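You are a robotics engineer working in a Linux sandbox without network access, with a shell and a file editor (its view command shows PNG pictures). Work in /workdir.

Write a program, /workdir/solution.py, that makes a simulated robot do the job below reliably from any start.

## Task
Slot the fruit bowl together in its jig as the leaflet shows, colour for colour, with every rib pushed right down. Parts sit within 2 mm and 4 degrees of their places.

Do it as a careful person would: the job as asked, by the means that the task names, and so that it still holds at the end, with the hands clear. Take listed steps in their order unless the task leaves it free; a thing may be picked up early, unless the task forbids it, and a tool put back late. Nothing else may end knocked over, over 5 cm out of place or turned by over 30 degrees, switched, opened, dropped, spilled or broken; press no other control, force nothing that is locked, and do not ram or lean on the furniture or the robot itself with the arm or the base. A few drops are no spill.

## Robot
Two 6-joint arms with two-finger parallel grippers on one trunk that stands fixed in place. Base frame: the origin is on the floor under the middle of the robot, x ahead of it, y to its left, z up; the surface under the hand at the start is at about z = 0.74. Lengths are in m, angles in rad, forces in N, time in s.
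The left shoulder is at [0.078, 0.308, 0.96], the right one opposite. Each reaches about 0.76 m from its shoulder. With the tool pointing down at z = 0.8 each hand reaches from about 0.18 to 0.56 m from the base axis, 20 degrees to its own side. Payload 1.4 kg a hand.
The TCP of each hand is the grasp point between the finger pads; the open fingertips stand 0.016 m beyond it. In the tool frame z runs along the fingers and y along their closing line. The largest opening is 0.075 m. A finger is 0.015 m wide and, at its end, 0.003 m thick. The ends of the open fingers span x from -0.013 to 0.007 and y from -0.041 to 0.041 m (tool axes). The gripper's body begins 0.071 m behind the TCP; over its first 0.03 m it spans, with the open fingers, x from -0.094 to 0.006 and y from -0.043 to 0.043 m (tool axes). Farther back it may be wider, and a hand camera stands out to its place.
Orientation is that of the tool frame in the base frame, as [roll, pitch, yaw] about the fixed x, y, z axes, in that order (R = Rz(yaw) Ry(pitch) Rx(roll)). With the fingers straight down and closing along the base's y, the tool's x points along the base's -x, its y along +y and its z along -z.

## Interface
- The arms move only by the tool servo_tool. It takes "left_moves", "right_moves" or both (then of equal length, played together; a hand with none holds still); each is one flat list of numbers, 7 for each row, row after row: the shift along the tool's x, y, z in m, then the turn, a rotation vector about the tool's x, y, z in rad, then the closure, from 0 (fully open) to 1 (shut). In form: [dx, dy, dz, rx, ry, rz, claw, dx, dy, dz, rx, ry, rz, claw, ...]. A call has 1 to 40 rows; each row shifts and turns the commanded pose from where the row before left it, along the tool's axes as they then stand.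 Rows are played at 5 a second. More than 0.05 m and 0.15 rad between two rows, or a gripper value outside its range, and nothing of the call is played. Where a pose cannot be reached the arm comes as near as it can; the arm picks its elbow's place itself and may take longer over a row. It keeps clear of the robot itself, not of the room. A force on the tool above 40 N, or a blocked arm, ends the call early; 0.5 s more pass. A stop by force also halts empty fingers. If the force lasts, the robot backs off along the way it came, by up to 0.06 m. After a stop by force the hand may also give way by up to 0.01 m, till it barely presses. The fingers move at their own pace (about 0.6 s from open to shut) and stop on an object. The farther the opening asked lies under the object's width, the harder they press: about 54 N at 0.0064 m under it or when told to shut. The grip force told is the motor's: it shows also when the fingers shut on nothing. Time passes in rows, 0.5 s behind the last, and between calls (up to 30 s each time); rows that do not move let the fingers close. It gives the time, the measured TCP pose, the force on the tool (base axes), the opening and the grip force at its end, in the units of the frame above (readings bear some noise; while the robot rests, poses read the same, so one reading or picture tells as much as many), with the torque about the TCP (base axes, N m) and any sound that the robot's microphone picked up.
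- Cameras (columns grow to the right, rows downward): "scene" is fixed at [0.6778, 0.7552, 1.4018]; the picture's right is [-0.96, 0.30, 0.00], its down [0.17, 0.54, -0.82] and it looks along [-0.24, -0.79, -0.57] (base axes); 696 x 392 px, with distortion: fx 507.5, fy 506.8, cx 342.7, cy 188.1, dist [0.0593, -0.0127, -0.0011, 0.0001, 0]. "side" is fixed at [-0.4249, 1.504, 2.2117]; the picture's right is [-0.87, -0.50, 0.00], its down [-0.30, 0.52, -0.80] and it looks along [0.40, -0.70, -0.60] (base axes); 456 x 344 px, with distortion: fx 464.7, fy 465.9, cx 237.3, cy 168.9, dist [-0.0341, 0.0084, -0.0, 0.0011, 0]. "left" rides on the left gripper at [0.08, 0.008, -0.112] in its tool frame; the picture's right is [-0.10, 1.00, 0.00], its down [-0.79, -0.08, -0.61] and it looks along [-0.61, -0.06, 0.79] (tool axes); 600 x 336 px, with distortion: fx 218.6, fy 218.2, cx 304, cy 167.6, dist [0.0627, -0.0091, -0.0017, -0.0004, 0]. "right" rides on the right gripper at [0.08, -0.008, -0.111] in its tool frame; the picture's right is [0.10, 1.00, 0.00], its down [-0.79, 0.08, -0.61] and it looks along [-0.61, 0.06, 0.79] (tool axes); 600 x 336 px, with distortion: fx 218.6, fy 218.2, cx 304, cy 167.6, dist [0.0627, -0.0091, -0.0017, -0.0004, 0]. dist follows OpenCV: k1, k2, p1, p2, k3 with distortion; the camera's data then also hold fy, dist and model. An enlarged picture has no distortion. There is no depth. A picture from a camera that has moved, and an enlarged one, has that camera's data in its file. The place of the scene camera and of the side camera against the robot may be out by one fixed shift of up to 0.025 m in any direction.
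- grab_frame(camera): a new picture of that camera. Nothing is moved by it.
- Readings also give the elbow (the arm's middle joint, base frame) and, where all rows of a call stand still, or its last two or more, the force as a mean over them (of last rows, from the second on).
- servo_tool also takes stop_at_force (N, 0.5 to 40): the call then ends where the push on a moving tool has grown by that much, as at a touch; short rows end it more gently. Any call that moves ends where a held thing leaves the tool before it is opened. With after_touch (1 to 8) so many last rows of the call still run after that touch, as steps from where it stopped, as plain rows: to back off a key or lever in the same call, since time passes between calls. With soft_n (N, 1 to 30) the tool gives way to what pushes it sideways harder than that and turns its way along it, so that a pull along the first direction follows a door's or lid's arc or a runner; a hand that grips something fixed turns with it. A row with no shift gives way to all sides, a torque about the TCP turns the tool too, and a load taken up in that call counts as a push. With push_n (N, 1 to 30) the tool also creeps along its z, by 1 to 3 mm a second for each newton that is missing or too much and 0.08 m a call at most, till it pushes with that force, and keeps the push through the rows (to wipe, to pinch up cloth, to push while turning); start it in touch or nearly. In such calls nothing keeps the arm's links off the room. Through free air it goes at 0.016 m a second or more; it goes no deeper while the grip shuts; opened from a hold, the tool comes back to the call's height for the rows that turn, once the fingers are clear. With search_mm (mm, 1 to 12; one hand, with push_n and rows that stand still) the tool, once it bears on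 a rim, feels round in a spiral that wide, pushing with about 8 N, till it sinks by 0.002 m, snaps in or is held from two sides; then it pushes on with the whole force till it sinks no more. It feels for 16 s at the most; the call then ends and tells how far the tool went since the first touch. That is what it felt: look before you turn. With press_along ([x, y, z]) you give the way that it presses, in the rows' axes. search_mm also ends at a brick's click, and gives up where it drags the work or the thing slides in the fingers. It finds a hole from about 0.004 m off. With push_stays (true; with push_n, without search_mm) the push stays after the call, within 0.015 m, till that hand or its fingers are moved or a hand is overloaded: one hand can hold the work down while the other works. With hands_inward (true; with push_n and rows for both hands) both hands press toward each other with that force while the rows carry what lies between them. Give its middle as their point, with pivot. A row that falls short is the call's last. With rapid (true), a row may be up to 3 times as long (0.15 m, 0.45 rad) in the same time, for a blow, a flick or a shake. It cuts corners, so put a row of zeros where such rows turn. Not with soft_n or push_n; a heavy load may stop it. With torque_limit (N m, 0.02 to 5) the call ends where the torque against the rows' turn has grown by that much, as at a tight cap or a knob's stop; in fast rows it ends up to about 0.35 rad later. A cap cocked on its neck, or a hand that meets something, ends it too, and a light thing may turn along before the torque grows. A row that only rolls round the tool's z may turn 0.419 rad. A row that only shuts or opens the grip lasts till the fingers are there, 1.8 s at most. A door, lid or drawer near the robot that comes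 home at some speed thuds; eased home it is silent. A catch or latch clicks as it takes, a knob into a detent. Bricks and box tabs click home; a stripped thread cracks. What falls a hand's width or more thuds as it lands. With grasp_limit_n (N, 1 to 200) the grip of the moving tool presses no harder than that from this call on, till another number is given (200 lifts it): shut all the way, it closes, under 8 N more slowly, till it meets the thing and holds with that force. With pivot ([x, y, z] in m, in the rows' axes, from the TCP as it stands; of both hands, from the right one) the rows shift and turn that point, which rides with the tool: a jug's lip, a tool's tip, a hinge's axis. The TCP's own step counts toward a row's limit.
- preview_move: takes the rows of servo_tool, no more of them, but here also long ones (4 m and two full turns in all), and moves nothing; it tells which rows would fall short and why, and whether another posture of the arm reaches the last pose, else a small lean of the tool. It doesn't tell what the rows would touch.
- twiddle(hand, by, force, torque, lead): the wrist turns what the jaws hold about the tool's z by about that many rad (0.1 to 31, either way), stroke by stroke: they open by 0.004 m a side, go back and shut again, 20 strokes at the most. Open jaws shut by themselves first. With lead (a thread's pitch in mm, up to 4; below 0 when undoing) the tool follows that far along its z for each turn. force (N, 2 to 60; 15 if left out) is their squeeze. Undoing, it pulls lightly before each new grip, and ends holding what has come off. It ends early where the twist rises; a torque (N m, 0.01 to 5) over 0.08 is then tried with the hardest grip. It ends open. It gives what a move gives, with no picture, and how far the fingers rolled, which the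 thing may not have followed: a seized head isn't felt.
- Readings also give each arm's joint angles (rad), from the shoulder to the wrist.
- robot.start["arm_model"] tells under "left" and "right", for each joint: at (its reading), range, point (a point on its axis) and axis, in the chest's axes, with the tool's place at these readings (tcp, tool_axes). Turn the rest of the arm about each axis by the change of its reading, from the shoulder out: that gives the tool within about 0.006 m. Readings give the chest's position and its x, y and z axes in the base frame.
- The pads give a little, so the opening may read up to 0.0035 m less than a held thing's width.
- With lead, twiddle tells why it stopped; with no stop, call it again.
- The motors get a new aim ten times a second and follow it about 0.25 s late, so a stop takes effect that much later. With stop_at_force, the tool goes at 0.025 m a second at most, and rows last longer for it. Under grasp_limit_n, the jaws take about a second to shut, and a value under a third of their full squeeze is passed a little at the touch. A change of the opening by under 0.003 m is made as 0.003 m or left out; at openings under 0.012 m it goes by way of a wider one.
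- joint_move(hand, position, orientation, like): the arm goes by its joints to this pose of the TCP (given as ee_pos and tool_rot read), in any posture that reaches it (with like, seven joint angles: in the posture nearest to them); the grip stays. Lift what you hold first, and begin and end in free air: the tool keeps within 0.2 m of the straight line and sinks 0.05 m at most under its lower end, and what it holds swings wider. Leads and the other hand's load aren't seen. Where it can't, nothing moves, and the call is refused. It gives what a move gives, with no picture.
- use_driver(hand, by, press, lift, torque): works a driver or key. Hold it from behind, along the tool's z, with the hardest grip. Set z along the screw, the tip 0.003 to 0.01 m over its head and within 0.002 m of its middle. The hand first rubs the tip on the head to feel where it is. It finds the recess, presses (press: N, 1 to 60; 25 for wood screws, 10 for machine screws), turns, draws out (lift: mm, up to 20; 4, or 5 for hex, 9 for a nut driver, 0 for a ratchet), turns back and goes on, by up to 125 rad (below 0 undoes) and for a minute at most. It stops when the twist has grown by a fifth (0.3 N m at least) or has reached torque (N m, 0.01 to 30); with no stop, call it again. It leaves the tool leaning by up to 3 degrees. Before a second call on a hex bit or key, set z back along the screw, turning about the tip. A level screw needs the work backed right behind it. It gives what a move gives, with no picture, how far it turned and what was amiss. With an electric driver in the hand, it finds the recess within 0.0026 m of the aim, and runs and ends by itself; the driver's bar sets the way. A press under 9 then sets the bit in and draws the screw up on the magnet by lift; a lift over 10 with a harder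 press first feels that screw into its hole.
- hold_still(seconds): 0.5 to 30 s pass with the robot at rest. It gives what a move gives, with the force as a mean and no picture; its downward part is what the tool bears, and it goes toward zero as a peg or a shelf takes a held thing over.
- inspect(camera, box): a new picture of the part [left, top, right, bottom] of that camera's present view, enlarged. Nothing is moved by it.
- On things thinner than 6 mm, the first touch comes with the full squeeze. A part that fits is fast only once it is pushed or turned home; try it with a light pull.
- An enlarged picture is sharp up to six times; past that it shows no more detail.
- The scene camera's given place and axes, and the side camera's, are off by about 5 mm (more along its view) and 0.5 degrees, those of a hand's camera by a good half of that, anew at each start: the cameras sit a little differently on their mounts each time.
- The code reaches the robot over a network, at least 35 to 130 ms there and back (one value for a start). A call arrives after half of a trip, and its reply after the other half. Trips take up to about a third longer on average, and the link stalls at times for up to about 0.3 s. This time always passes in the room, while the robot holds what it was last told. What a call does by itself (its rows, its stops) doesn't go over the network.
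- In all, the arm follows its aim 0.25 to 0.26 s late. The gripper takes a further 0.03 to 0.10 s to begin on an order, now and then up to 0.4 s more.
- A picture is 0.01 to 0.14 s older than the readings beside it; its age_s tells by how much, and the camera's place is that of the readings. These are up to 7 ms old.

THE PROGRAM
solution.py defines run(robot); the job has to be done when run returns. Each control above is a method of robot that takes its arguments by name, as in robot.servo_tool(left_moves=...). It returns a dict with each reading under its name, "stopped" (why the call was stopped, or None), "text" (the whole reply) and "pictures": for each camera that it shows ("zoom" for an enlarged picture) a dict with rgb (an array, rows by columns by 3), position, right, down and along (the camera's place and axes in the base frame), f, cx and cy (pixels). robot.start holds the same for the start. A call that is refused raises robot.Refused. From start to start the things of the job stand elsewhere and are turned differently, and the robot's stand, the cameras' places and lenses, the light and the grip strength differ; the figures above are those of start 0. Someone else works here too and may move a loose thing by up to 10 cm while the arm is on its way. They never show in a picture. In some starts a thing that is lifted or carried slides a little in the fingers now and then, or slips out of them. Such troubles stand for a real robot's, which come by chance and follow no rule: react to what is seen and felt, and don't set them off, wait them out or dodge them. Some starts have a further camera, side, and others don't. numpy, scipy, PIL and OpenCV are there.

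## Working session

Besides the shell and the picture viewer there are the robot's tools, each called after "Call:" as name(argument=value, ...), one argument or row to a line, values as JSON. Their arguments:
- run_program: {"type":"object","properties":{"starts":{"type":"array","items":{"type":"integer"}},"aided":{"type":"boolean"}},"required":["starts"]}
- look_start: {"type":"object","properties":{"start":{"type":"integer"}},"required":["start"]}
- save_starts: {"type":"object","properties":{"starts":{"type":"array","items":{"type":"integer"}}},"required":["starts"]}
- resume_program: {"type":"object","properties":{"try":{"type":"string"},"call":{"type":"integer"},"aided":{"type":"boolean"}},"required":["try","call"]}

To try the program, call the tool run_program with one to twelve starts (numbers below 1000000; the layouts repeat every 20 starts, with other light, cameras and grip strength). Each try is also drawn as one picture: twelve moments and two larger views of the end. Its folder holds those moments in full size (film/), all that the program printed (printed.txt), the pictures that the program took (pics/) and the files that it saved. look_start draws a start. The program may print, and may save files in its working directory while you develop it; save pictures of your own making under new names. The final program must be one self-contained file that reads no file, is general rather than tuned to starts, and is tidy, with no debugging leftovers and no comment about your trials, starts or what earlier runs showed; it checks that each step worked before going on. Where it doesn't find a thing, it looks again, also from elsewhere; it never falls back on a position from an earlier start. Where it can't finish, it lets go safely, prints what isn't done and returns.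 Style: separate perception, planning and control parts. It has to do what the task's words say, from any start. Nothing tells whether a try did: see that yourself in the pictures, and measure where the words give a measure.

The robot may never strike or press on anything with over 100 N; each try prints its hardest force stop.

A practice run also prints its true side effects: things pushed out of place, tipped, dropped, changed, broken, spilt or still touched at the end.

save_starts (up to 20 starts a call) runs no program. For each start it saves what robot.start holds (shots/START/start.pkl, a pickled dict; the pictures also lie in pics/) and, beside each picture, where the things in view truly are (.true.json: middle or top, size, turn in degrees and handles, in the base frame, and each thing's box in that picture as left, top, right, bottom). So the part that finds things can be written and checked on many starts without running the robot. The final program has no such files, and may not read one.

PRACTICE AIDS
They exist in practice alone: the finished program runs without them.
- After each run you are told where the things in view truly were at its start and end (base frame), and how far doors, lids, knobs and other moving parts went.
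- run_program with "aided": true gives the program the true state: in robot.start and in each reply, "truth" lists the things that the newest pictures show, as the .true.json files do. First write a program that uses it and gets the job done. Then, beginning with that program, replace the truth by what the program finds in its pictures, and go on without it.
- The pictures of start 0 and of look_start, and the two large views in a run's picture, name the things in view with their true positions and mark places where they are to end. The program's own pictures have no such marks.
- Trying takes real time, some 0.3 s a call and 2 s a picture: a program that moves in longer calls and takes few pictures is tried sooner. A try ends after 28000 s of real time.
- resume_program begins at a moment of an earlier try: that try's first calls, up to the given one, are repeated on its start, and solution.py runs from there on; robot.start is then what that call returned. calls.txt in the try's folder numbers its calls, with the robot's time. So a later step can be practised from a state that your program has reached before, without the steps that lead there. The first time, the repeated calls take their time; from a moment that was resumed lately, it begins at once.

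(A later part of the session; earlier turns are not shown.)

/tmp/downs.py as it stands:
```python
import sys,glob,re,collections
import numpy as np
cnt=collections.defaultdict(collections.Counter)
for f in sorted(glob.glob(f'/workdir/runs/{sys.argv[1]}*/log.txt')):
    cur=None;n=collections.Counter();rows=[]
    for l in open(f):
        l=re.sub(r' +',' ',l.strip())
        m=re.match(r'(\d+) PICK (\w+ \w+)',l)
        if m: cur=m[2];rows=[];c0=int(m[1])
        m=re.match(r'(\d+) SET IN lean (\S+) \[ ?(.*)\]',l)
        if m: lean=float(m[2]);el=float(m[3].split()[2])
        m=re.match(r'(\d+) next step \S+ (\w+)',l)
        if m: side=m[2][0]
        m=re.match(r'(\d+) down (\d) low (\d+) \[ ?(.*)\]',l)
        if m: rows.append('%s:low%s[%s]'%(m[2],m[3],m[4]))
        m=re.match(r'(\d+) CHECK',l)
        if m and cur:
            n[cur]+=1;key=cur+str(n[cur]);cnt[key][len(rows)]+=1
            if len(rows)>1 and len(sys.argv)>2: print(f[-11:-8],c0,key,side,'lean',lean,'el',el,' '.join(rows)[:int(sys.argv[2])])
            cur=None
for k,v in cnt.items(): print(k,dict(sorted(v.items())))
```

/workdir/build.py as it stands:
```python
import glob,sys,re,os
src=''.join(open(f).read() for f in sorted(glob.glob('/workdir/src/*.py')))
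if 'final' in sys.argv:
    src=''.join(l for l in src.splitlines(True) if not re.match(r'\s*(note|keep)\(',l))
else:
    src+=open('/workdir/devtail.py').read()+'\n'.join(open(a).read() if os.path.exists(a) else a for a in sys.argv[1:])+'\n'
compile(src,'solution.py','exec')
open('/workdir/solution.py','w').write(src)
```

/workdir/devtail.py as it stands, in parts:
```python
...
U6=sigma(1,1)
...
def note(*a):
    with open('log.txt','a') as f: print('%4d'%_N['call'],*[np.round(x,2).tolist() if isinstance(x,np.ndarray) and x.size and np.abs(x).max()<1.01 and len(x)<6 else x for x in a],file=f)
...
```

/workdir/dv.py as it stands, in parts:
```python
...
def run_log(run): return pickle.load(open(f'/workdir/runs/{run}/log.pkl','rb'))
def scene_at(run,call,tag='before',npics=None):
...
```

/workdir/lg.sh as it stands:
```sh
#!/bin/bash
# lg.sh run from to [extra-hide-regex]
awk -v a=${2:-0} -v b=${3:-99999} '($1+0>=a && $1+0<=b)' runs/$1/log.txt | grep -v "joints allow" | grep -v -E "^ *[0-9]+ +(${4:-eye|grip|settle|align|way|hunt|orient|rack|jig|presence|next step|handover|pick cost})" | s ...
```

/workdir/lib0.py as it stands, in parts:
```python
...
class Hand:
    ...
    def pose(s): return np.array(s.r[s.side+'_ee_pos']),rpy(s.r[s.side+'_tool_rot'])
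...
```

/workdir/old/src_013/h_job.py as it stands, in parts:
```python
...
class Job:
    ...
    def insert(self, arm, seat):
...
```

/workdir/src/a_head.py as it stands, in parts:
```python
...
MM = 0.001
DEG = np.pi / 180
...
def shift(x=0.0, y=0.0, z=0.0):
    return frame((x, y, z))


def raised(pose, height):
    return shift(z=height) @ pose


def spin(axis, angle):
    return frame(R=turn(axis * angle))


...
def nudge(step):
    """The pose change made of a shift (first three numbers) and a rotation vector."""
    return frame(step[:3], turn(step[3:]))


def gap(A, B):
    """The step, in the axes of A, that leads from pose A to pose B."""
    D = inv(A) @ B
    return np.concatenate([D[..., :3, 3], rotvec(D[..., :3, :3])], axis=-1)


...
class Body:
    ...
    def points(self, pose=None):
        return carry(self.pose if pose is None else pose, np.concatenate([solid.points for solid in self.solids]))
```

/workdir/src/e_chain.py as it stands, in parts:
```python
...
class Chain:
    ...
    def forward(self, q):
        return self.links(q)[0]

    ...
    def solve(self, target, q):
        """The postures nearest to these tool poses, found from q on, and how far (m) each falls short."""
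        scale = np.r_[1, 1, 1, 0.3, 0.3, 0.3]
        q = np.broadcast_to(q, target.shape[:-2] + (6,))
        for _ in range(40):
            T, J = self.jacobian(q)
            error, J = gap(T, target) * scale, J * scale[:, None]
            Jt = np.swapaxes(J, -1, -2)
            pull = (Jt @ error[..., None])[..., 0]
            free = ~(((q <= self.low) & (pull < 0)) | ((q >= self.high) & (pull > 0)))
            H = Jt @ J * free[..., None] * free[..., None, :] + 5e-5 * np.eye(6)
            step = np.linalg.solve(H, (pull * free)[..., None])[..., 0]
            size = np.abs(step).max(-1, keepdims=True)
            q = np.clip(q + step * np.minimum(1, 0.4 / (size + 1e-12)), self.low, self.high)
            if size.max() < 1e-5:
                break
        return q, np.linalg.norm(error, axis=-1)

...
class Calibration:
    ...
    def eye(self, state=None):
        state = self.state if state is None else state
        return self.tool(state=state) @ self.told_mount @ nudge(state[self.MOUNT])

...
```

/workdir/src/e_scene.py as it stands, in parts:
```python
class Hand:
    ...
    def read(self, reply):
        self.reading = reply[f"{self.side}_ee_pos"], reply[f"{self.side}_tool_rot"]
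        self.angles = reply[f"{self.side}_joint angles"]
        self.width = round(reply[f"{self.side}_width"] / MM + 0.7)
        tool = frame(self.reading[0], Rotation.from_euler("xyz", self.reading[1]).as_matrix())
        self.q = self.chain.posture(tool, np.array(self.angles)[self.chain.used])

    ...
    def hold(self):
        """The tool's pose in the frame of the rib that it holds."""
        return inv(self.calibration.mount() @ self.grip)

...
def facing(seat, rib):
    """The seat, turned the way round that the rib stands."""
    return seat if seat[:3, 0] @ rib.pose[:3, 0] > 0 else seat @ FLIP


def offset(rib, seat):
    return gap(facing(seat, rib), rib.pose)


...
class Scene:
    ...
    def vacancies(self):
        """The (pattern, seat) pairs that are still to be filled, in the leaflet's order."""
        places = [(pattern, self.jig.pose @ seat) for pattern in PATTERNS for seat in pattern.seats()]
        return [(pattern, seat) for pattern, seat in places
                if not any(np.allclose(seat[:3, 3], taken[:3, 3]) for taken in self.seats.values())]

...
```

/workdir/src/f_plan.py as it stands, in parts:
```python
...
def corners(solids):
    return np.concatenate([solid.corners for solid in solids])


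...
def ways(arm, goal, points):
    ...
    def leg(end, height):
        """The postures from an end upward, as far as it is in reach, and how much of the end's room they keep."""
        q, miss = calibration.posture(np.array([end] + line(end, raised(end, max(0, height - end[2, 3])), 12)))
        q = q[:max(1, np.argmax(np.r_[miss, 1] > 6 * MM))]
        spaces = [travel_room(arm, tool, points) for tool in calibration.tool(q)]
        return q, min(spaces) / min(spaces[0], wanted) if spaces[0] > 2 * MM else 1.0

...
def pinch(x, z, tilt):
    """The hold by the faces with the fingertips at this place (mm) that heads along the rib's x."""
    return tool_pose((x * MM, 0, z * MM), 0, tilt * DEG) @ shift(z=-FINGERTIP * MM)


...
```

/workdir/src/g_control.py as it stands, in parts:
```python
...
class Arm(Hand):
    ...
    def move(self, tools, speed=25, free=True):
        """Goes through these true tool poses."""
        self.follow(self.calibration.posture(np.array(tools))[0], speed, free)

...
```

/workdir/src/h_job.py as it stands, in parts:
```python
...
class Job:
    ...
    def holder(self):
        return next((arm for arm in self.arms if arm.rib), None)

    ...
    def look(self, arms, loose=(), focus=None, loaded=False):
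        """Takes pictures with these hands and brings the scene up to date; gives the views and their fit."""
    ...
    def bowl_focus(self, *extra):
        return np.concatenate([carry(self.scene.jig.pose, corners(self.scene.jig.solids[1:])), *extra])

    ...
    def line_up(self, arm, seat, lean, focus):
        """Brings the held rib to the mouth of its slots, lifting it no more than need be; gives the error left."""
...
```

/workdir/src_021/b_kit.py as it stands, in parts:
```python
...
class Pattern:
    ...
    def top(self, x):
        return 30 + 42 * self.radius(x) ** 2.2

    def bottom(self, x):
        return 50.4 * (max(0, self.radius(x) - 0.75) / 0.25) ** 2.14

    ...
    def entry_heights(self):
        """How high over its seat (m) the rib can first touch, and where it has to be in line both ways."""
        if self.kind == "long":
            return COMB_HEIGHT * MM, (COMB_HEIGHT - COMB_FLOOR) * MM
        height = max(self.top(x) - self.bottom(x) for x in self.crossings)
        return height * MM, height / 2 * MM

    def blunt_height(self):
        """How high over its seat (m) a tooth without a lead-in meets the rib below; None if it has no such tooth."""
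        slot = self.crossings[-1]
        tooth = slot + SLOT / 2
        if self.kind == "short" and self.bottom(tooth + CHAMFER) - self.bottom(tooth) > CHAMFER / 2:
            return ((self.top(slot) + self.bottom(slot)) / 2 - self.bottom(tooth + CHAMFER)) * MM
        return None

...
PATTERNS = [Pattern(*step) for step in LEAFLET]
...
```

```bash
cd /workdir && ./lg.sh 023_start140 620 760 "eye|grip|settle|way|hunt|presence|pick cost|take" 110 | head -40; python3 -c "import mujoco" ; python3 - <<'E'
import sys;sys.path.insert(0,'/workdir')
from dv import *
np.set_printoptions(precision=1,suppress=True,linewidth=220,floatmode='fixed')
for p in PATTERNS[3:]:
    print(p.name,np.array(p.entry_heights())/MM,p.blunt_height(),p.half_length,'gates',np.array([(p.top(x)-p.bottom(x))/2 for x in p.crossings[3:]]),'floor',np.array([(p.top(x)+p.bottom(x))/2 for x in p.crossings[3:]]))
p=PATTERNS[-1];c=p.solid.corners[:len(p.solid.corners)//2][:,[0,2]]/MM;print(c[(c[:,0]>44)][:22].T)
E
cat exp/ramp.py | head -40
```

```text
 622 down 0 low 10 [-0.3 0.2 11.3 0.2 0.2 0.0]
 627 CHECK short oak rib [-0.4 0.2 0.6 0.6 -0.0 -0.1] sup [74.0 68.0 71.0 69.0 74.0 73.0 62.0 78.0 84.0 80.0 6
 627 PICK short maple rib right [ 0.0 0.0 40.9] [0.34, 0.0, -0.94] 20 0 tool [0.34, -0.04, -0.94]
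 640 grasp right [-1.1 -0.6 -1.0 0.0 -0.3 0.0] width 6 6
 641 next step 4.1 right [ 0.8 0.0 42.3]
 641 SET IN lean 0.0 [ 36.5 74.3 138.2 66.1 175.3 38.1]
 647 slid [ 0.8 0.6 0.9 -0.2 -0.2 -0.2]
 650 slid [ 0.4 0.1 -0.0 0.1 -0.0 0.0]
 650 align [-1.0 1.6 -0.5 0.1 0.4 0.2]
 653 slid [ 0.1 -0.1 -0.3 -0.1 -0.0 -0.1]
 653 align [ 0.2 -0.3 -2.6 -0.5 0.1 0.0]
 656 slid [ 0.3 0.4 0.2 0.1 -0.2 0.2]
 656 align [ 0.2 -0.2 0.9 0.1 -0.3 0.2]
 659 slid [-3.3 0.1 0.4 0.2 3.2 0.0]
 659 down 0 low 2 [-0.4 0.4 13.0 0.5 2.7 0.2]
 662 slid [-3.0 0.1 0.2 0.1 3.9 -0.1]
 662 down 1 low 3 [-0.8 0.6 15.4 1.6 5.4 0.8]
 666 slid [-4.9 0.2 -1.4 1.2 5.6 -0.3]
 666 down 2 low 8 [-0.8 0.1 14.7 1.2 4.9 0.3]
 670 slid [-4.1 0.5 -1.4 0.9 4.8 -0.4]
 670 down 3 low 8 [-0.3 -0.2 14.3 0.8 4.1 0.1]
 674 down 4 low 8 [ 0.3 -1.0 13.0 0.0 3.4 0.2]
 674 TROUBLE the short maple rib does not go into its slots
 676 next step 7.2 right [ 2.5 0.1 42.1]
 676 SET IN lean 0.0 [ 46.6 53.9 188.8 2.7 201.9 35.3]
 683 down 0 low 8 [-0.2 -0.1 15.4 0.0 2.4 -0.1]
 686 down 1 low 8 [-0.3 0.0 14.5 -0.4 2.5 -0.2]
 689 down 2 low 9 [ 0.1 -0.5 14.2 -1.1 2.7 -0.1]
 692 down 3 low 10 [ 0.1 -0.3 14.0 -0.8 2.6 0.1]
 696 down 4 low 11 [-0.1 0.2 14.1 -0.1 3.0 -0.0]
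 696 TROUBLE the short maple rib does not go into its slots
 698 next step 10.6 right [ 5.9 -0.9 43.0]
 698 SET IN lean 0.0 [ 50.7 52.4 221.4 -61.3 212.9 26.3]
 705 down 0 low 11 [-0.3 0.3 15.8 -0.1 1.8 0.1]
 708 down 1 low 11 [-0.5 0.2 14.5 -0.3 2.5 0.1]
 711 down 2 low 11 [-0.6 0.3 14.0 0.1 2.8 0.0]
 714 down 3 low 11 [ 0.1 -0.2 9.1 -0.2 1.0 -0.3]
 719 CHECK short maple rib [ 0.0 0.1 -0.2 -0.1 0.2 -0.0] sup [58.0 64.0 66.0 73.0 74.0 82.0 68.0 74.0 71.0 68.
 719 PICK short maple rib right [-85.0 0.0 42.6] [0.77, 0.0, -0.64] 20 0 tool [0.76, -0.09, -0.64]
 733 grasp right [ 1.9 -0.8 0.6 0.3 0.1 0.1] width 6 6
short walnut rib [48.3 24.1] None 124.0 gates [15.3 18.0 24.1] floor [15.3 18.0 24.1]
short padauk rib [48.9 24.4] None 123.40510779818541 gates [16.1 18.4 24.4] floor [16.1 18.4 24.4]
short oak rib [52.8 26.4] None 119.07026927046368 gates [19.4 21.1 26.4] floor [19.4 21.1 26.5]
short maple rib [53.4 26.7] 0.017985667411973636 105.35062806143088 gates [25.5 26.7 23.8] floor [25.5 26.9 38.8]
[[ 46.2  47.7  47.7  54.3  54.3  55.8  60.7  65.6  70.4  75.3  80.2  81.7  81.7  88.3  88.3  89.8  93.7  97.6 101.5 105.4 105.4 103.8]
 [  0.0   1.6  26.9  26.9   2.0   0.6   1.3   2.5   4.3   6.9  10.4  13.3  38.8  38.8  20.3  20.8  26.6  33.4  41.3  50.4  70.5  71.2]]
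def _settle(self,attached,goal,tolerance,tries,rows,still):
    for n in range(tries):
        error = gap(self.body.pose @ attached, goal)
        if (np.abs(error) < 1.15*tolerance).all(): return n
        turns = correction(self.chain.jacobian(self.q, attached)[1], error, tolerance)
        sense = np.where(np.abs(turns) > 4e-4, np.sign(turns), 0)
        play = self.calibration.play + sense * self.calibration.BACKLASH
        lead = np.clip(sense * (self.aim - self.q), np.abs(self.lag[(sense > 0).astype(int), range(6)]), 3 * self.LAG)
        aim = np.where(sense == 0, (self.q + self.lag.mean(0) + self.aim) / 2, self.q + turns + play + sense * lead)
        pace=np.arange(1,rows+1)/rows
        if rows>2: pace=pace**2*(3-2*pace)
        self.play([self.aim+(aim-self.aim)*p for p in pace]+[aim]*still)
    return tries
def _run(robot):
    job=Job(robot);arm=job.arms[1];rng=np.random.default_rng(1)
    arm.move(line(arm.body.pose,rest_pose(arm)))
    p=PATTERNS[2];res={}
    for name,q,hold in (('far',[.13,1.14,.82,.90,.88,-1.30],pinch(51,31,45)),('mid',[.44,.88,1.22,.82,1.74,.5],pinch(-34,18,15))):
        tool=raised(arm.calibration.tool(np.array(q)),0.05);att=inv(hold)
        if name=='far': att=inv(tool)@frame(tool[:3,3]+(0,-0.03,-0.045),turn(Z*-96*DEG))
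        else: att=inv(tool)@frame(tool[:3,3]+(0.035,0,-0.035),turn(Z*-6*DEG))
        q1=arm.calibration.posture(raised(tool,0.03),np.array(q))[0];arm.follow(np.linspace(arm.q,q1,30))
        for k in range(8):
            off=shift(*rng.normal(0,1.2,3)*MM)
            for v in ((2,0,2.5),(5,0,2.5),(2,0,5),(5,0,5),(3,2,5)):
                arm.move_straight(raised(tool,0.022),15);arm.move_straight(tool,8)
                res.setdefault((name,v),[]).append(_settle(arm,att,off@tool@att,sigma((0.7,0.6,v[2]),(1.2,0.8,0.3)),10,*v[:2]))
    for k,v in res.items(): print(k,v,'%.1f'%np.mean(v))
    print((arm.lag*1e3).round().tolist())
```

```bash
cd /workdir && for b in 013 014 015 020 021 023; do python3 /tmp/downs.py $b 150 2>/dev/null | grep -E "^[0-9]+ [0-9]+ short maple" | sed "s/^/$b /" | cut -c1-170; done; for b in 015 021; do python3 /tmp/downs.py $b | grep "short maple"; done; grep -n "down 0" runs/023_start153/log.txt | tail -2 | cut -c1-60
```

```text
015 109 476 short maple1 i lean 0.0 el 142.6 0:low5[0.3 0.4 18.0 0.8 1.2 0.3] F [0.2 0.8 5.5] 1:low5[0.0 0.5 18.0 0.8 1.0 0.4] F [-0.6 0.2 5.4] 2:low5[-0.1 0.7 16.8 1.1 1
015 113 1065 short maple1 i lean 0.0 el 136.8 0:low9[-0.3 -0.1 15.1 -0.2 1.4 0.2] F [ 1.8 -0.5 5.2] 1:low9[-0.4 0.2 5.2 0.0 1.0 0.0] F [-1.3 0.3 0.7]
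021 120 620 short maple1 r lean 0.0 el 139.6 0:low7[-0.1 0.3 16.8 0.5 0.0 0.2] 1:low6[-0.7 0.5 6.6 0.6 0.2 -0.3]
021 120 729 short maple2 l lean 0.0 el 108.8 0:low3[0.5 -2.1 24.7 1.1 -0.0 -0.3] 1:low4[-0.1 0.8 6.3 1.0 0.2 -0.1]
021 121 887 short maple1 r lean 0.0 el 131.9 0:low6[0.2 0.1 16.7 -0.0 0.0 0.1] 1:low8[1.0 -0.1 29.5 -0.0 -0.9 -0.0] 2:low6[-0.6 0.2 3.6 0.2 1.2 0.3]
021 126 1071 short maple2 r lean 0.0 el 115.8 1:low10[0.5 0.2 15.7 0.3 -1.3 -0.1] 1:low10[0.1 0.0 4.2 1.3 -0.3 0.3]
021 128 964 short maple1 r lean 0.0 el 143.8 0:low6[0.1 0.2 16.4 0.4 0.9 0.4] 1:low9[0.3 -0.1 9.4 0.0 -0.5 -0.0]
021 129 766 short maple1 r lean 0.0 el 144.8 0:low5[0.9 0.4 23.6 -0.2 -0.7 0.8] 1:low5[-0.1 -0.5 20.6 -0.3 -0.5 0.3] 2:low6[-0.7 -0.6 6.2 -0.7 -0.3 0.1]
021 133 869 short maple1 r lean 0.0 el 155.8 0:low2[0.4 2.9 24.6 0.2 -0.3 0.2] 1:low2[-0.7 0.6 3.5 -0.2 -0.1 0.1]
023 140 627 short maple1 r lean 0.0 el 221.4 0:low2[-0.4 0.4 13.0 0.5 2.7 0.2] 1:low3[-0.8 0.6 15.4 1.6 5.4 0.8] 2:low8[-0.8 0.1 14.7 1.2 4.9 0.3] 3:low8[-0.3 -0.2 14.3 0
023 142 622 short maple2 l lean 0.0 el 107.1 0:low1[-0.5 0.8 14.3 0.5 2.0 -0.0] 1:low0[0.5 1.1 0.4 0.3 0.3 -0.2]
023 143 592 short maple1 r lean 0.0 el 139.2 0:low5[-0.0 0.1 17.3 0.0 0.1 0.4] 1:low6[-0.0 0.0 3.5 0.4 0.2 -0.2]
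023 153 713 short maple1 r lean 0.0 el 134.7 0:low11[0.6 -0.0 19.3 0.4 0.8 0.2] 1:low11[0.6 -0.3 19.3 0.2 0.7 0.2] 2:low11[0.6 -0.3 16.8 0.0 -0.4 0.1] 3:low11[0.6 -0.2 16
short maple1 {1: 2, 2: 1, 4: 1}
short maple2 {1: 2}
short maple1 {1: 5, 2: 3, 3: 2}
short maple2 {1: 7, 2: 2}
933: 793 down 0 low 11 [ 0.6 -0.0 19.3  0.4  0.8  0.2]
1024: 861 down 0 low 7 [ 0.1  0.3  9.0  1.2 -0.2  0.2]
```

```bash
cd /workdir && cat > exp/saw.py <<'E'
def _way(seat,rows): return [raised(seat,h*MM)@shift(x=x*MM)@spin(Y,p*DEG) for h,x,p in rows]
def _saw(step,x,p,top=24,end=12):
    return [(28.7,0,0),(top+1,0,0)]+[(h,x*(-1)**k,p*(-1)**k) for k,h in enumerate(np.arange(top,end,-step))]+[(end-1,0,0),(9,0,0)]
_STRAT={'old':(_saw(1.5,1.5,0,22.7,12.6),2),'straight':([(28.7,0,0),(20,0,0),(9,0,0)],2),'saw1.5':(_saw(1.2,1,1.5),3),'saw2.5':(_saw(1.2,0,2.5),4),'saw1x2':(_saw(1.2,2,1),3),'saw2x1.5':(_saw(1.5,1.5,2),3)}
def _cycles(job,arm,seat,focus,rounds):
    rib=arm.rib;res={}
    for name in list(_STRAT)*rounds:
        rows,speed=_STRAT[name]
        if offset(rib,seat)[2]<22*MM:
            arm.move(_way(seat,[(offset(rib,seat)[2]/MM+2,0,0),(23,0,0)])@arm.hold(),4,free=False)
            arm.move(_way(seat,[(23,3,0),(23,-3,0),(23,3,0),(23,-3,0),(23,0,0),(26,0,0)])@arm.hold(),3,free=False)
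        error=job.line_up(arm,seat,0,focus)
        kept=nudge(np.clip(error,-2*job.IN_LINE,2*job.IN_LINE)*(1,1,0,1,0,1))@arm.hold();before=arm.pinch()
        arm.move([p@kept for p in _way(seat,rows)],speed,free=False)
        with contextlib.suppress(Trouble): job.look(job.arms,focus=focus,loaded=True)
        e=gap(seat,rib.pose);res.setdefault(name,[]).append('%.0f/%.1f'%(e[2]/MM,e[4]/DEG))
        note('TRIAL',name,e/U6,'slid',gap(before,arm.pinch())[[0,2,4]]/U6[[0,2,4]])
    for k,v in res.items(): print(k,*v)
def experiment(job):
    arm=job.holder();rib=arm.rib
    seat=facing(min((s for p,s in job.scene.vacancies()),key=lambda s:np.linalg.norm(s[:2,3]-rib.pose[:2,3])),rib)
    focus=job.bowl_focus(rib.points(seat),rib.points(raised(seat,0.053)))
    _cycles(job,arm,seat,focus,5)
E
python3 build.py exp/saw.py "RESUME=('/workdir/runs/023_start140',656)"; sed -n 655,659p runs/023_start140/calls.txt | cut -c1-80
```

```text
655 829.9 s inspect
656 829.9 s grab_frame
657 839.7 s servo_tool
658 839.8 s inspect
659 839.8 s grab_frame
```

Call:
resume_program(
  try="023_start140",
  call=656,
)

```text
start 140: the program ran to its end; ended at 1679 s after 493 calls; force stops 0; side effects: bowl short is still touched; picture: runs/024_start140/film.png
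truly, at the start (base frame, m): long maple rib middle [0.558, 0.203, 0.785], turned -6.0 degrees; long padauk rib middle [0.568, 0.298, 0.785], turned -6.0 degrees; long walnut rib middle [0.551, 0.139, 0.785], turned -6.0 degrees; long walnut rib middle [0.561, 0.235, 0.785], turned -6.0 degrees; long padauk rib middle [0.555, 0.171, 0.785], turned -6.0 degrees; long maple rib middle [0.565, 0.267, 0.785], turned -6.0 degrees; short maple rib middle [0.499, -0.356, 0.785], turned -6.0 degrees; short oak rib middle [0.509, -0.26, 0.784], turned -6.0 degrees; short padauk rib middle [0.493, -0.42, 0.784], turned -6.0 degrees; short walnut rib middle [0.506, -0.292, 0.784], turned -6.0 degrees; short padauk rib middle [0.513, -0.229, 0.784], turned -6.0 degrees; short oak rib middle [0.496, -0.388, 0.784], turned -6.0 degrees; short maple rib middle [0.503, -0.324, 0.785], turned -6.0 degrees
truly, at the end (base frame, m): long maple rib middle [0.616, -0.053, 0.785], turned -96.0 degrees; long padauk rib middle [0.481, -0.039, 0.785], turned -96.0 degrees; long walnut rib middle [0.549, -0.047, 0.785], turned -96.0 degrees; long walnut rib middle [0.515, -0.043, 0.785], turned -96.0 degrees; long padauk rib middle [0.583, -0.05, 0.785], turned -96.0 degrees; long maple rib middle [0.447, -0.035, 0.785], turned -96.0 degrees; short maple rib middle [0.521, -0.146, 0.797], turned -6.0 degrees; short oak rib middle [0.539, 0.023, 0.784], turned -6.0 degrees; short padauk rib middle [0.528, -0.078, 0.784], turned -6.0 degrees; short walnut rib middle [0.532, -0.045, 0.784], turned -6.0 degrees; short padauk rib middle [0.536, -0.011, 0.784], turned -6.0 degrees; short oak rib middle [0.525, -0.112, 0.784], turned -6.0 degrees; short maple rib middle [0.503, -0.324, 0.785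], turned -6.0 degrees; bowl leaflet middle [0.78, -0.167, 0.873], turned -97.0 degrees
old 9/0.7 20/-0.2 14/0.0 24/0.2 23/-0.3
straight 9/0.2 22/-0.2 15/-0.1 17/-0.9 24/-0.1
saw1.5 15/1.6 19/-0.3 20/-0.4 21/-0.4 21/-0.4
saw2.5 18/5.4 10/-0.1 17/-0.5 12/1.3 10/-0.4
saw1x2 16/0.2 12/-0.9 21/-0.2 13/1.5 13/0.1
saw2x1.5 21/-0.4 10/-0.0 21/-0.4 18/-1.3 13/0.1
```

```bash
cd /workdir; grep -E "TRIAL|align" runs/024_start140/log.txt | sed 's/  */ /g' | awk '/align/{a=$0} /TRIAL/{sub(/^ ?[0-9]+ /,"",a); print $0 " <- " a}' | cut -c1-130; python3 /tmp/pl2.py 024_start140 656 720 right | cut -c1-150 | sed 's/ang \[[^]]*\]//'
```

```text
 672 TRIAL old [-0.1 0.3 9.0 1.4 0.7 0.1] slid [ 0.5 1.7 -0.7] <- align [ 0.3 -0.5 1.5 0.4 0.5 0.2]
 693 TRIAL straight [-0.4 -0.7 9.1 -0.9 0.2 -0.0] slid [-0.62, 0.48, 0.04] <- align [-0.3 -0.3 0.6 -0.8 -0.6 -0.0]
 712 TRIAL saw1.5 [ 0.2 -0.3 15.0 -0.3 1.6 0.1] slid [-0.3 0.3 -2.1] <- align [ 0.3 -0.2 -2.2 -0.5 0.3 -0.1]
 744 TRIAL saw2.5 [-1.4 0.8 18.2 2.0 5.4 0.7] slid [-0.1 3.3 -6.4] <- align [ 0.7 -0.3 4.5 0.5 1.2 -0.1]
 783 TRIAL saw1x2 [ 0.4 -1.3 16.4 -0.5 0.2 -0.1] slid [-0.7 0.4 -1.1] <- align [-0.2 -1.3 -4.4 -0.8 0.9 -0.2]
 795 TRIAL saw2x1.5 [ 0.9 -1.1 21.1 -0.0 -0.4 -0.1] slid [-0.44, 0.61, -0.62] <- align [ 0.4 -0.4 1.8 0.3 0.2 0.0]
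 807 TRIAL old [ 0.2 -0.5 19.9 0.7 -0.2 0.1] slid [-0.17, 0.36, -0.21] <- align [-0.2 -0.5 -1.1 0.6 -0.1 0.1]
 819 TRIAL straight [-0.0 -0.4 21.7 1.0 -0.2 -0.0] slid [-0.14, 0.44, -0.38] <- align [-0.1 -0.3 0.6 1.0 -0.1 -0.0]
 831 TRIAL saw1.5 [ 0.6 -0.1 18.6 0.9 -0.3 -0.0] slid [-0.24, 0.99, -0.58] <- align [ 0.1 -0.5 -4.1 0.8 -0.3 -0.0]
 844 TRIAL saw2.5 [-0.6 -0.1 10.0 0.6 -0.1 0.3] slid [-1.0 1.3 -0.6] <- align [ 0.1 -0.2 4.2 0.5 -0.6 0.1]
 863 TRIAL saw1x2 [ 0.0 0.4 11.7 1.4 -0.9 0.1] slid [0.21, 0.37, 0.36] <- align [-0.8 -0.6 -4.4 0.7 0.3 -0.0]
 875 TRIAL saw2x1.5 [-0.2 0.1 10.3 0.8 -0.0 0.2] slid [-0.41, 0.87, -0.36] <- align [ 0.4 -0.2 -1.5 0.5 0.0 0.0]
 887 TRIAL old [-0.1 -0.2 13.7 0.6 0.0 0.1] slid [0.21, 0.82, -0.33] <- align [-0.2 -0.1 -1.7 0.5 0.1 0.0]
 904 TRIAL straight [ 0.1 -0.6 14.6 0.2 -0.1 -0.0] slid [0.21, 0.58, -0.24] <- align [ 0.0 -0.6 -0.6 0.3 -0.5 -0.2]
 917 TRIAL saw1.5 [ 0.5 -0.7 20.3 0.5 -0.4 0.1] slid [0.49, 0.31, -0.5] <- align [ 0.1 -0.6 0.2 0.1 -0.6 0.3]
 936 TRIAL saw2.5 [ 0.4 -0.1 17.1 1.6 -0.5 0.0] slid [-0.87, 0.44, -0.43] <- align [ 0.6 -0.7 -4.2 1.0 -0.4 0.1]
 948 TRIAL saw1x2 [-0.1 -0.2 21.3 1.0 -0.2 -0.0] slid [0.13, 0.97, -0.96] <- align [ 0.1 -0.3 1.0 0.5 -0.7 0.2]
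 960 TRIAL saw2x1.5 [ 0.4 -0.8 21.4 0.3 -0.4 -0.1] slid [-0.02, 0.21, -0.97] <- align [ 0.3 -0.5 0.0 0.4 -0.9 0.2]
 978 TRIAL old [ 0.2 -0.5 23.9 1.1 0.2 -0.0] slid [0.23, 0.27, -0.98] <- align [ 0.3 -0.3 -1.3 0.8 -0.2 0.1]
1004 TRIAL straight [ 0.3 0.1 16.9 1.7 -0.9 0.1] slid [-0.74, -0.12, 0.17] <- align [-0.2 -0.0 -4.5 1.5 -0.6 -0.0]
1016 TRIAL saw1.5 [ 0.6 -0.9 20.6 0.1 -0.4 0.0] slid [0.8, 0.89, -0.5] <- align [ 0.4 -0.5 1.3 0.2 -1.0 0.3]
1028 TRIAL saw2.5 [-0.7 0.4 12.1 1.8 1.3 0.2] slid [ 0.8 2.0 -2.0] <- align [ 0.7 -0.0 0.2 0.9 -0.9 0.1]
1060 TRIAL saw1x2 [ 0.2 -1.0 13.4 -0.1 1.5 0.1] slid [-0.3 0.8 -2.5] <- align [ 0.7 -0.1 2.5 0.1 -1.3 0.2]
1072 TRIAL saw2x1.5 [ 0.7 -0.5 18.1 0.6 -1.3 0.2] slid [-0.97, 0.07, 0.09] <- align [ 0.7 -0.0 -0.2 0.7 -0.7 0.2]
1084 TRIAL old [ 0.5 -0.5 22.9 0.7 -0.3 0.0] slid [0.44, 0.31, -0.7] <- align [ 0.5 -0.4 0.9 0.6 -0.6 0.2]
1093 TRIAL straight [ 0.3 -0.4 24.1 0.8 -0.1 0.0] slid [0.3, 0.03, -0.6] <- align [-0.1 -0.2 -2.9 0.7 -0.6 0.1]
1103 TRIAL saw1.5 [ 0.6 -0.9 20.7 0.3 -0.4 0.1] slid [0.43, 0.38, -0.75] <- align [ 0.1 -0.1 -3.6 0.8 -0.6 0.2]
1120 TRIAL saw2.5 [ 0.8 -0.6 10.5 0.7 -0.4 0.2] slid [-1.2 -0.7 -0.2] <- align [ 0.1 -0.1 -0.8 0.7 -0.8 0.1]
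1137 TRIAL saw1x2 [ 0.3 -0.6 13.3 0.6 0.1 0.2] slid [0.9, 0.72, -0.63] <- align [ 0.0 -0.4 -1.2 0.4 0.2 0.1]
1149 TRIAL saw2x1.5 [ 0.2 -0.6 13.0 0.7 0.1 0.3] slid [-0.6 -0.3 -1.2] <- align [-0.4 -0.1 -1.2 1.2 0.2 -0.0]
660 daim [-0.8  3.0  2.5] dq [0.3 0.7 4.0] lead [ 3.0  1.2 11.1]  F [ 2  2 -1]
663 daim [-0.1  1.2  2.0] dq [-0.1  0.4  0.7] lead [ 3.0  2.0 12.4]  F [ 0  0 -2]
664 daim [ 0.4 -0.5 -6.2] dq [ 0.4  0.6 -0.2] lead [3.0 0.9 6.4]  F [-2 -1 -1]
667 daim [ -5.4  -1.5 -39.4] dq [ -0.8  -0.1 -24.8] lead [-1.6 -0.4 -8.2]  F [0 0 0]
670 daim [ -1.0  -0.4 -23.3] dq [ -0.5   0.8 -24.4] lead [-2.1 -1.7 -7.1]  F [-4 -2  2]
673 daim [ 5.1  4.1 27.6] dq [-0.0  1.6  7.5] lead [ 3.0  0.8 13.0]  F [ 0 -1 -2]
674 daim [ 0.3 -1.7  2.9] dq [ 0.5 -2.0  4.8] lead [ 2.9  1.1 11.2]  F [ 0  0 -2]
675 daim [ 0.5 -1.2  4.7] dq [ 0.4 -0.6  4.0] lead [ 3.0  0.6 11.9]  F [ 0  0 -2]
678 daim [-0.7  0.9  7.1] dq [0.4 0.8 8.9] lead [ 1.9  0.6 10.1]  F [ 1  0 -2]
679 daim [ 0.3 -2.9 -5.2] dq [-0.4 -0.6 -0.6] lead [ 2.6 -1.6  5.6]  F [ 1 -1 -1]
680 daim [-1.7  3.5 -3.4] dq [-0.7  0.6  0.2] lead [1.6 1.2 2.0]  F [ 0 -1 -1]
681 daim [ 0.4  1.1 -1.2] dq [1.4 0.9 0.4] lead [0.7 1.5 0.4]  F [2 0 0]
682 daim [-2.1 -2.1 -1.0] dq [-0.4 -1.2 -0.2] lead [-1.0  0.6 -0.4]  F [-2  0 -1]
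683 daim [ 0.9  0.1 -0.2] dq [-0.3  0.8  0.1] lead [ 0.2 -0.2 -0.7]  F [-2  0  0]
684 daim [ 0.3 -0.0 -0.0] dq [ 0.2 -0.3  0.0] lead [ 0.3  0.1 -0.7]  F [-2 -1 -1]
685 daim [ 0.8 -1.9  0.2] dq [-0.0 -0.1 -0.0] lead [ 1.1 -1.6 -0.5]  F [-2 -1  0]
688 daim [-2.4  2.4 -0.7] dq [-0.8 -0.1 -0.5] lead [-0.4  0.9 -0.8]  F [-3 -1  0]
691 daim [ -2.0  -2.0 -30.3] dq [  0.4  -0.3 -22.9] lead [-2.8 -0.8 -8.1]  F [0 0 1]
694 daim [ 6.9  0.4 28.8] dq [ 0.6 -0.6  7.1] lead [ 3.4  0.2 13.5]  F [ 0 -1 -1]
695 daim [ 0.1 -0.5  3.2] dq [ 0.4 -0.3  8.7] lead [3.1 0.0 8.0]  F [ 0  0 -1]
696 daim [-1.0  2.7  4.7] dq [-0.3  0.7  1.9] lead [ 2.4  2.0 10.8]  F [-1 -1 -1]
699 daim [0.8 0.0 2.1] dq [0.2 0.2 1.1] lead [ 3.0  1.9 11.8]  F [ 1  2 -1]
700 daim [-1.1 -0.8 -6.3] dq [0.1 0.1 0.3] lead [1.9 1.0 5.2]  F [ 3  1 -1]
701 daim [-0.5 -0.3 -3.0] dq [-0.7 -0.1 -0.7] lead [2.0 0.7 2.9]  F [-1 -1 -1]
702 daim [0.9 0.1 4.6] dq [1.0 0.7 2.8] lead [1.9 0.1 4.7]  F [-3 -2 -1]
703 daim [-0.6 -0.2 -2.7] dq [ 0.0 -0.2  0.0] lead [1.4 0.2 2.0]  F [ 0  0 -2]
704 daim [-0.3 -0.2 -1.4] dq [-0.0  0.1 -0.0] lead [ 1.1 -0.1  0.6]  F [0 1 0]
705 daim [-0.2 -0.0 -0.7] dq [-0.2  0.0 -0.5] lead [ 1.1 -0.2  0.4]  F [3 0 0]
706 daim [-0.2  0.2 -0.6] dq [-0.2  0.0 -0.4] lead [1.2 0.0 0.2]  F [1 0 0]
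710 daim [ -3.7  -2.2 -28.5] dq [  1.2  -1.0 -14.9] lead [ -3.7  -1.1 -13.3]  F [-4 -2  3]
713 daim [ 5.0  2.0 29.3] dq [-1.4  0.6  4.1] lead [ 2.7  0.3 11.8]  F [ 0  0 -3]
714 daim [-0.1 -0.2  2.9] dq [-0.4 -0.9  3.3] lead [ 2.9  1.0 11.4]  F [ 0  0 -2]
715 daim [ 0.3 -1.0  4.6] dq [ 0.3 -0.5  2.0] lead [ 3.0  0.5 14.0]  F [ 0  0 -2]
718 daim [-2.5  0.8  6.3] dq [-0.5  1.4 10.8] lead [ 1.0 -0.1  9.6]  F [-1  0  0]
[-2.6 -1.5  0.5 -1.5  0.1 -2.0] [3.0 2.0 3.0 1.5 3.1 2.0]
```

```bash
cd /workdir && tail -1 runs/024_start140/log.txt; python3 - <<'E'
def sub(f,a,b,n=1):
    s=open(f).read(); assert s.count(a)==n,(f,a,s.count(a)); open(f,'w').write(s.replace(a,b))
sub('src/e_chain.py','''            pull = (Jt @ error[..., None])[..., 0]
            free = ~(((q <= self.low) & (pull < 0)) | ((q >= self.high) & (pull > 0)))
            H = Jt @ J * free[..., None] * free[..., None, :] + 5e-5 * np.eye(6)
            step = np.linalg.solve(H, (pull * free)[..., None])[..., 0]
''','''            pull, free = (Jt @ error[..., None])[..., 0], np.ones(q.shape, bool)
            for _ in range(2):
                H = Jt @ J * free[..., None] * free[..., None, :] + 5e-5 * np.eye(6)
                step = np.linalg.solve(H, (pull * free)[..., None])[..., 0]
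                free &= ~(((q <= self.low) & (step < 0)) | ((q >= self.high) & (step > 0)))
''')
sub('src/f_plan.py','''        q = q[:max(1, np.argmax(np.r_[miss, 1] > 6 * MM))]
''','''        q = q[:max(1, np.argmax(np.r_[miss, 1] > (6 + 2.5 * np.arange(len(q) + 1)) * MM))]
''')
sub('src/f_plan.py','if spaces[0] > 2 * MM else 1.0','if spaces[0] > 5 * MM else 1.0')
E
python3 /tmp/fw.py 023_start145 410 | sed 's/np.float64//g' | grep -v "^way\|^\["; python3 /tmp/fw.py 023_start151 417| sed 's/np.float64//g'| grep -v "^way\|^\["
cat > /tmp/ikt.py <<'E'
import sys;sys.path.insert(0,'/workdir')
from dv import *
import dv
S,hs,vs=scene_at('023_start145',401,'after');ch=S.hands[1].chain
ns={};exec(open('/workdir/src_021/a_head.py').read()+open('/workdir/src_021/e_chain.py').read(),ns)
old=ns['Chain'](run_log('023_start145')[0],'right')
rng=np.random.default_rng(0);q=rng.uniform([-1,0,0.45,-1.4,0.3,-1.9],[1,1.5,2.4,1.4,2.8,1.9],(3000,6));T=ch.forward(q);T=T[(T[:,2,2]<-0.3)&(T[:,2,3]>0.75)&(T[:,2,3]<1.1)]
for name,TT in (('reachable',T),('pushed',shift(0.03,0,0.02)@T)):
  for c in (old,ch):
    t=time.time();qq,m=c.solve(TT,c.rest);print(name,len(TT),(m<5e-4).mean().round(3),np.percentile(m[m>5e-4],[25,50,75,95]).round(3),round(time.time()-t,2))
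E
python3 /tmp/ikt.py
```

```text
1149 real time 3146 robot 1925 pics 204
q [  19.1  131.3   45.1  109.4   83.8 -122.8] tool [ 605.9 -135.4  819.4] [  8.7  69.7 -71.2]
room start 4.650509491449508 screen 30.0
12 11.612975867840506 1.3309934823354925
24 20.134346405012387 2.9964503532511726
48 30.0 6.919658312678261
96 30.0 17.073518831325835
pick cost 8.4
goal [ 396.3 -303.3  851.2] 14.118229968595033 [  8.7  13.1 227.9  24.1 166.1  11.3] 0.00012431573596361528
27 9
q [  -0.6  134.8   41.3  128.6   78.0 -140.3] tool [ 613.7 -214.7  809.6] [  8.0  70.2 -70.8]
room start 2.162142023230496 screen 30.0
12 3.8057925879722063 2.0290640071792874
24 12.278971996855796 3.557579623574354
48 29.225330814623035 7.217072178323915
96 30.0 16.90134721375476
pick cost 8.0
goal [ 410.4 -382.1  851.9] 14.396839124834596 [-25.3  22.4 213.6  37.5 149.7 -10.5] 9.592069958796754e-06
23 9Traceback (most recent call last):
  File "/tmp/ikt.py", line 10, in <module>
    t=time.time();qq,m=c.solve(TT,c.rest);print(name,len(TT),(m<5e-4).mean().round(3),np.percentile(m[m>5e-4],[25,50,75,95]).round(3),round(time.time()-t,2))
                                                                                      ~~~~~~~~~~~~~^^^^^^^^^^^^^^^^^^^^^^^^^
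    return _quantile_unchecked(
        a, q, axis, out, overwrite_input, method, keepdims, weights)
    return _ureduce(a,
                    func=_quantile_ureduce_func,
    ...<5 lines>...
                    overwrite_input=overwrite_input,
                    method=method)
    r = func(a, **kwargs)
    result = _quantile(arr,
                       quantiles=q,
    ...<2 lines>...
                       out=out,
                       weights=wgt)
    slices_having_nans = np.isnan(arr[-1, ...])
                                  ~~~^^^^^^^^^
IndexError: index -1 is out of bounds for axis 0 with size 0
```

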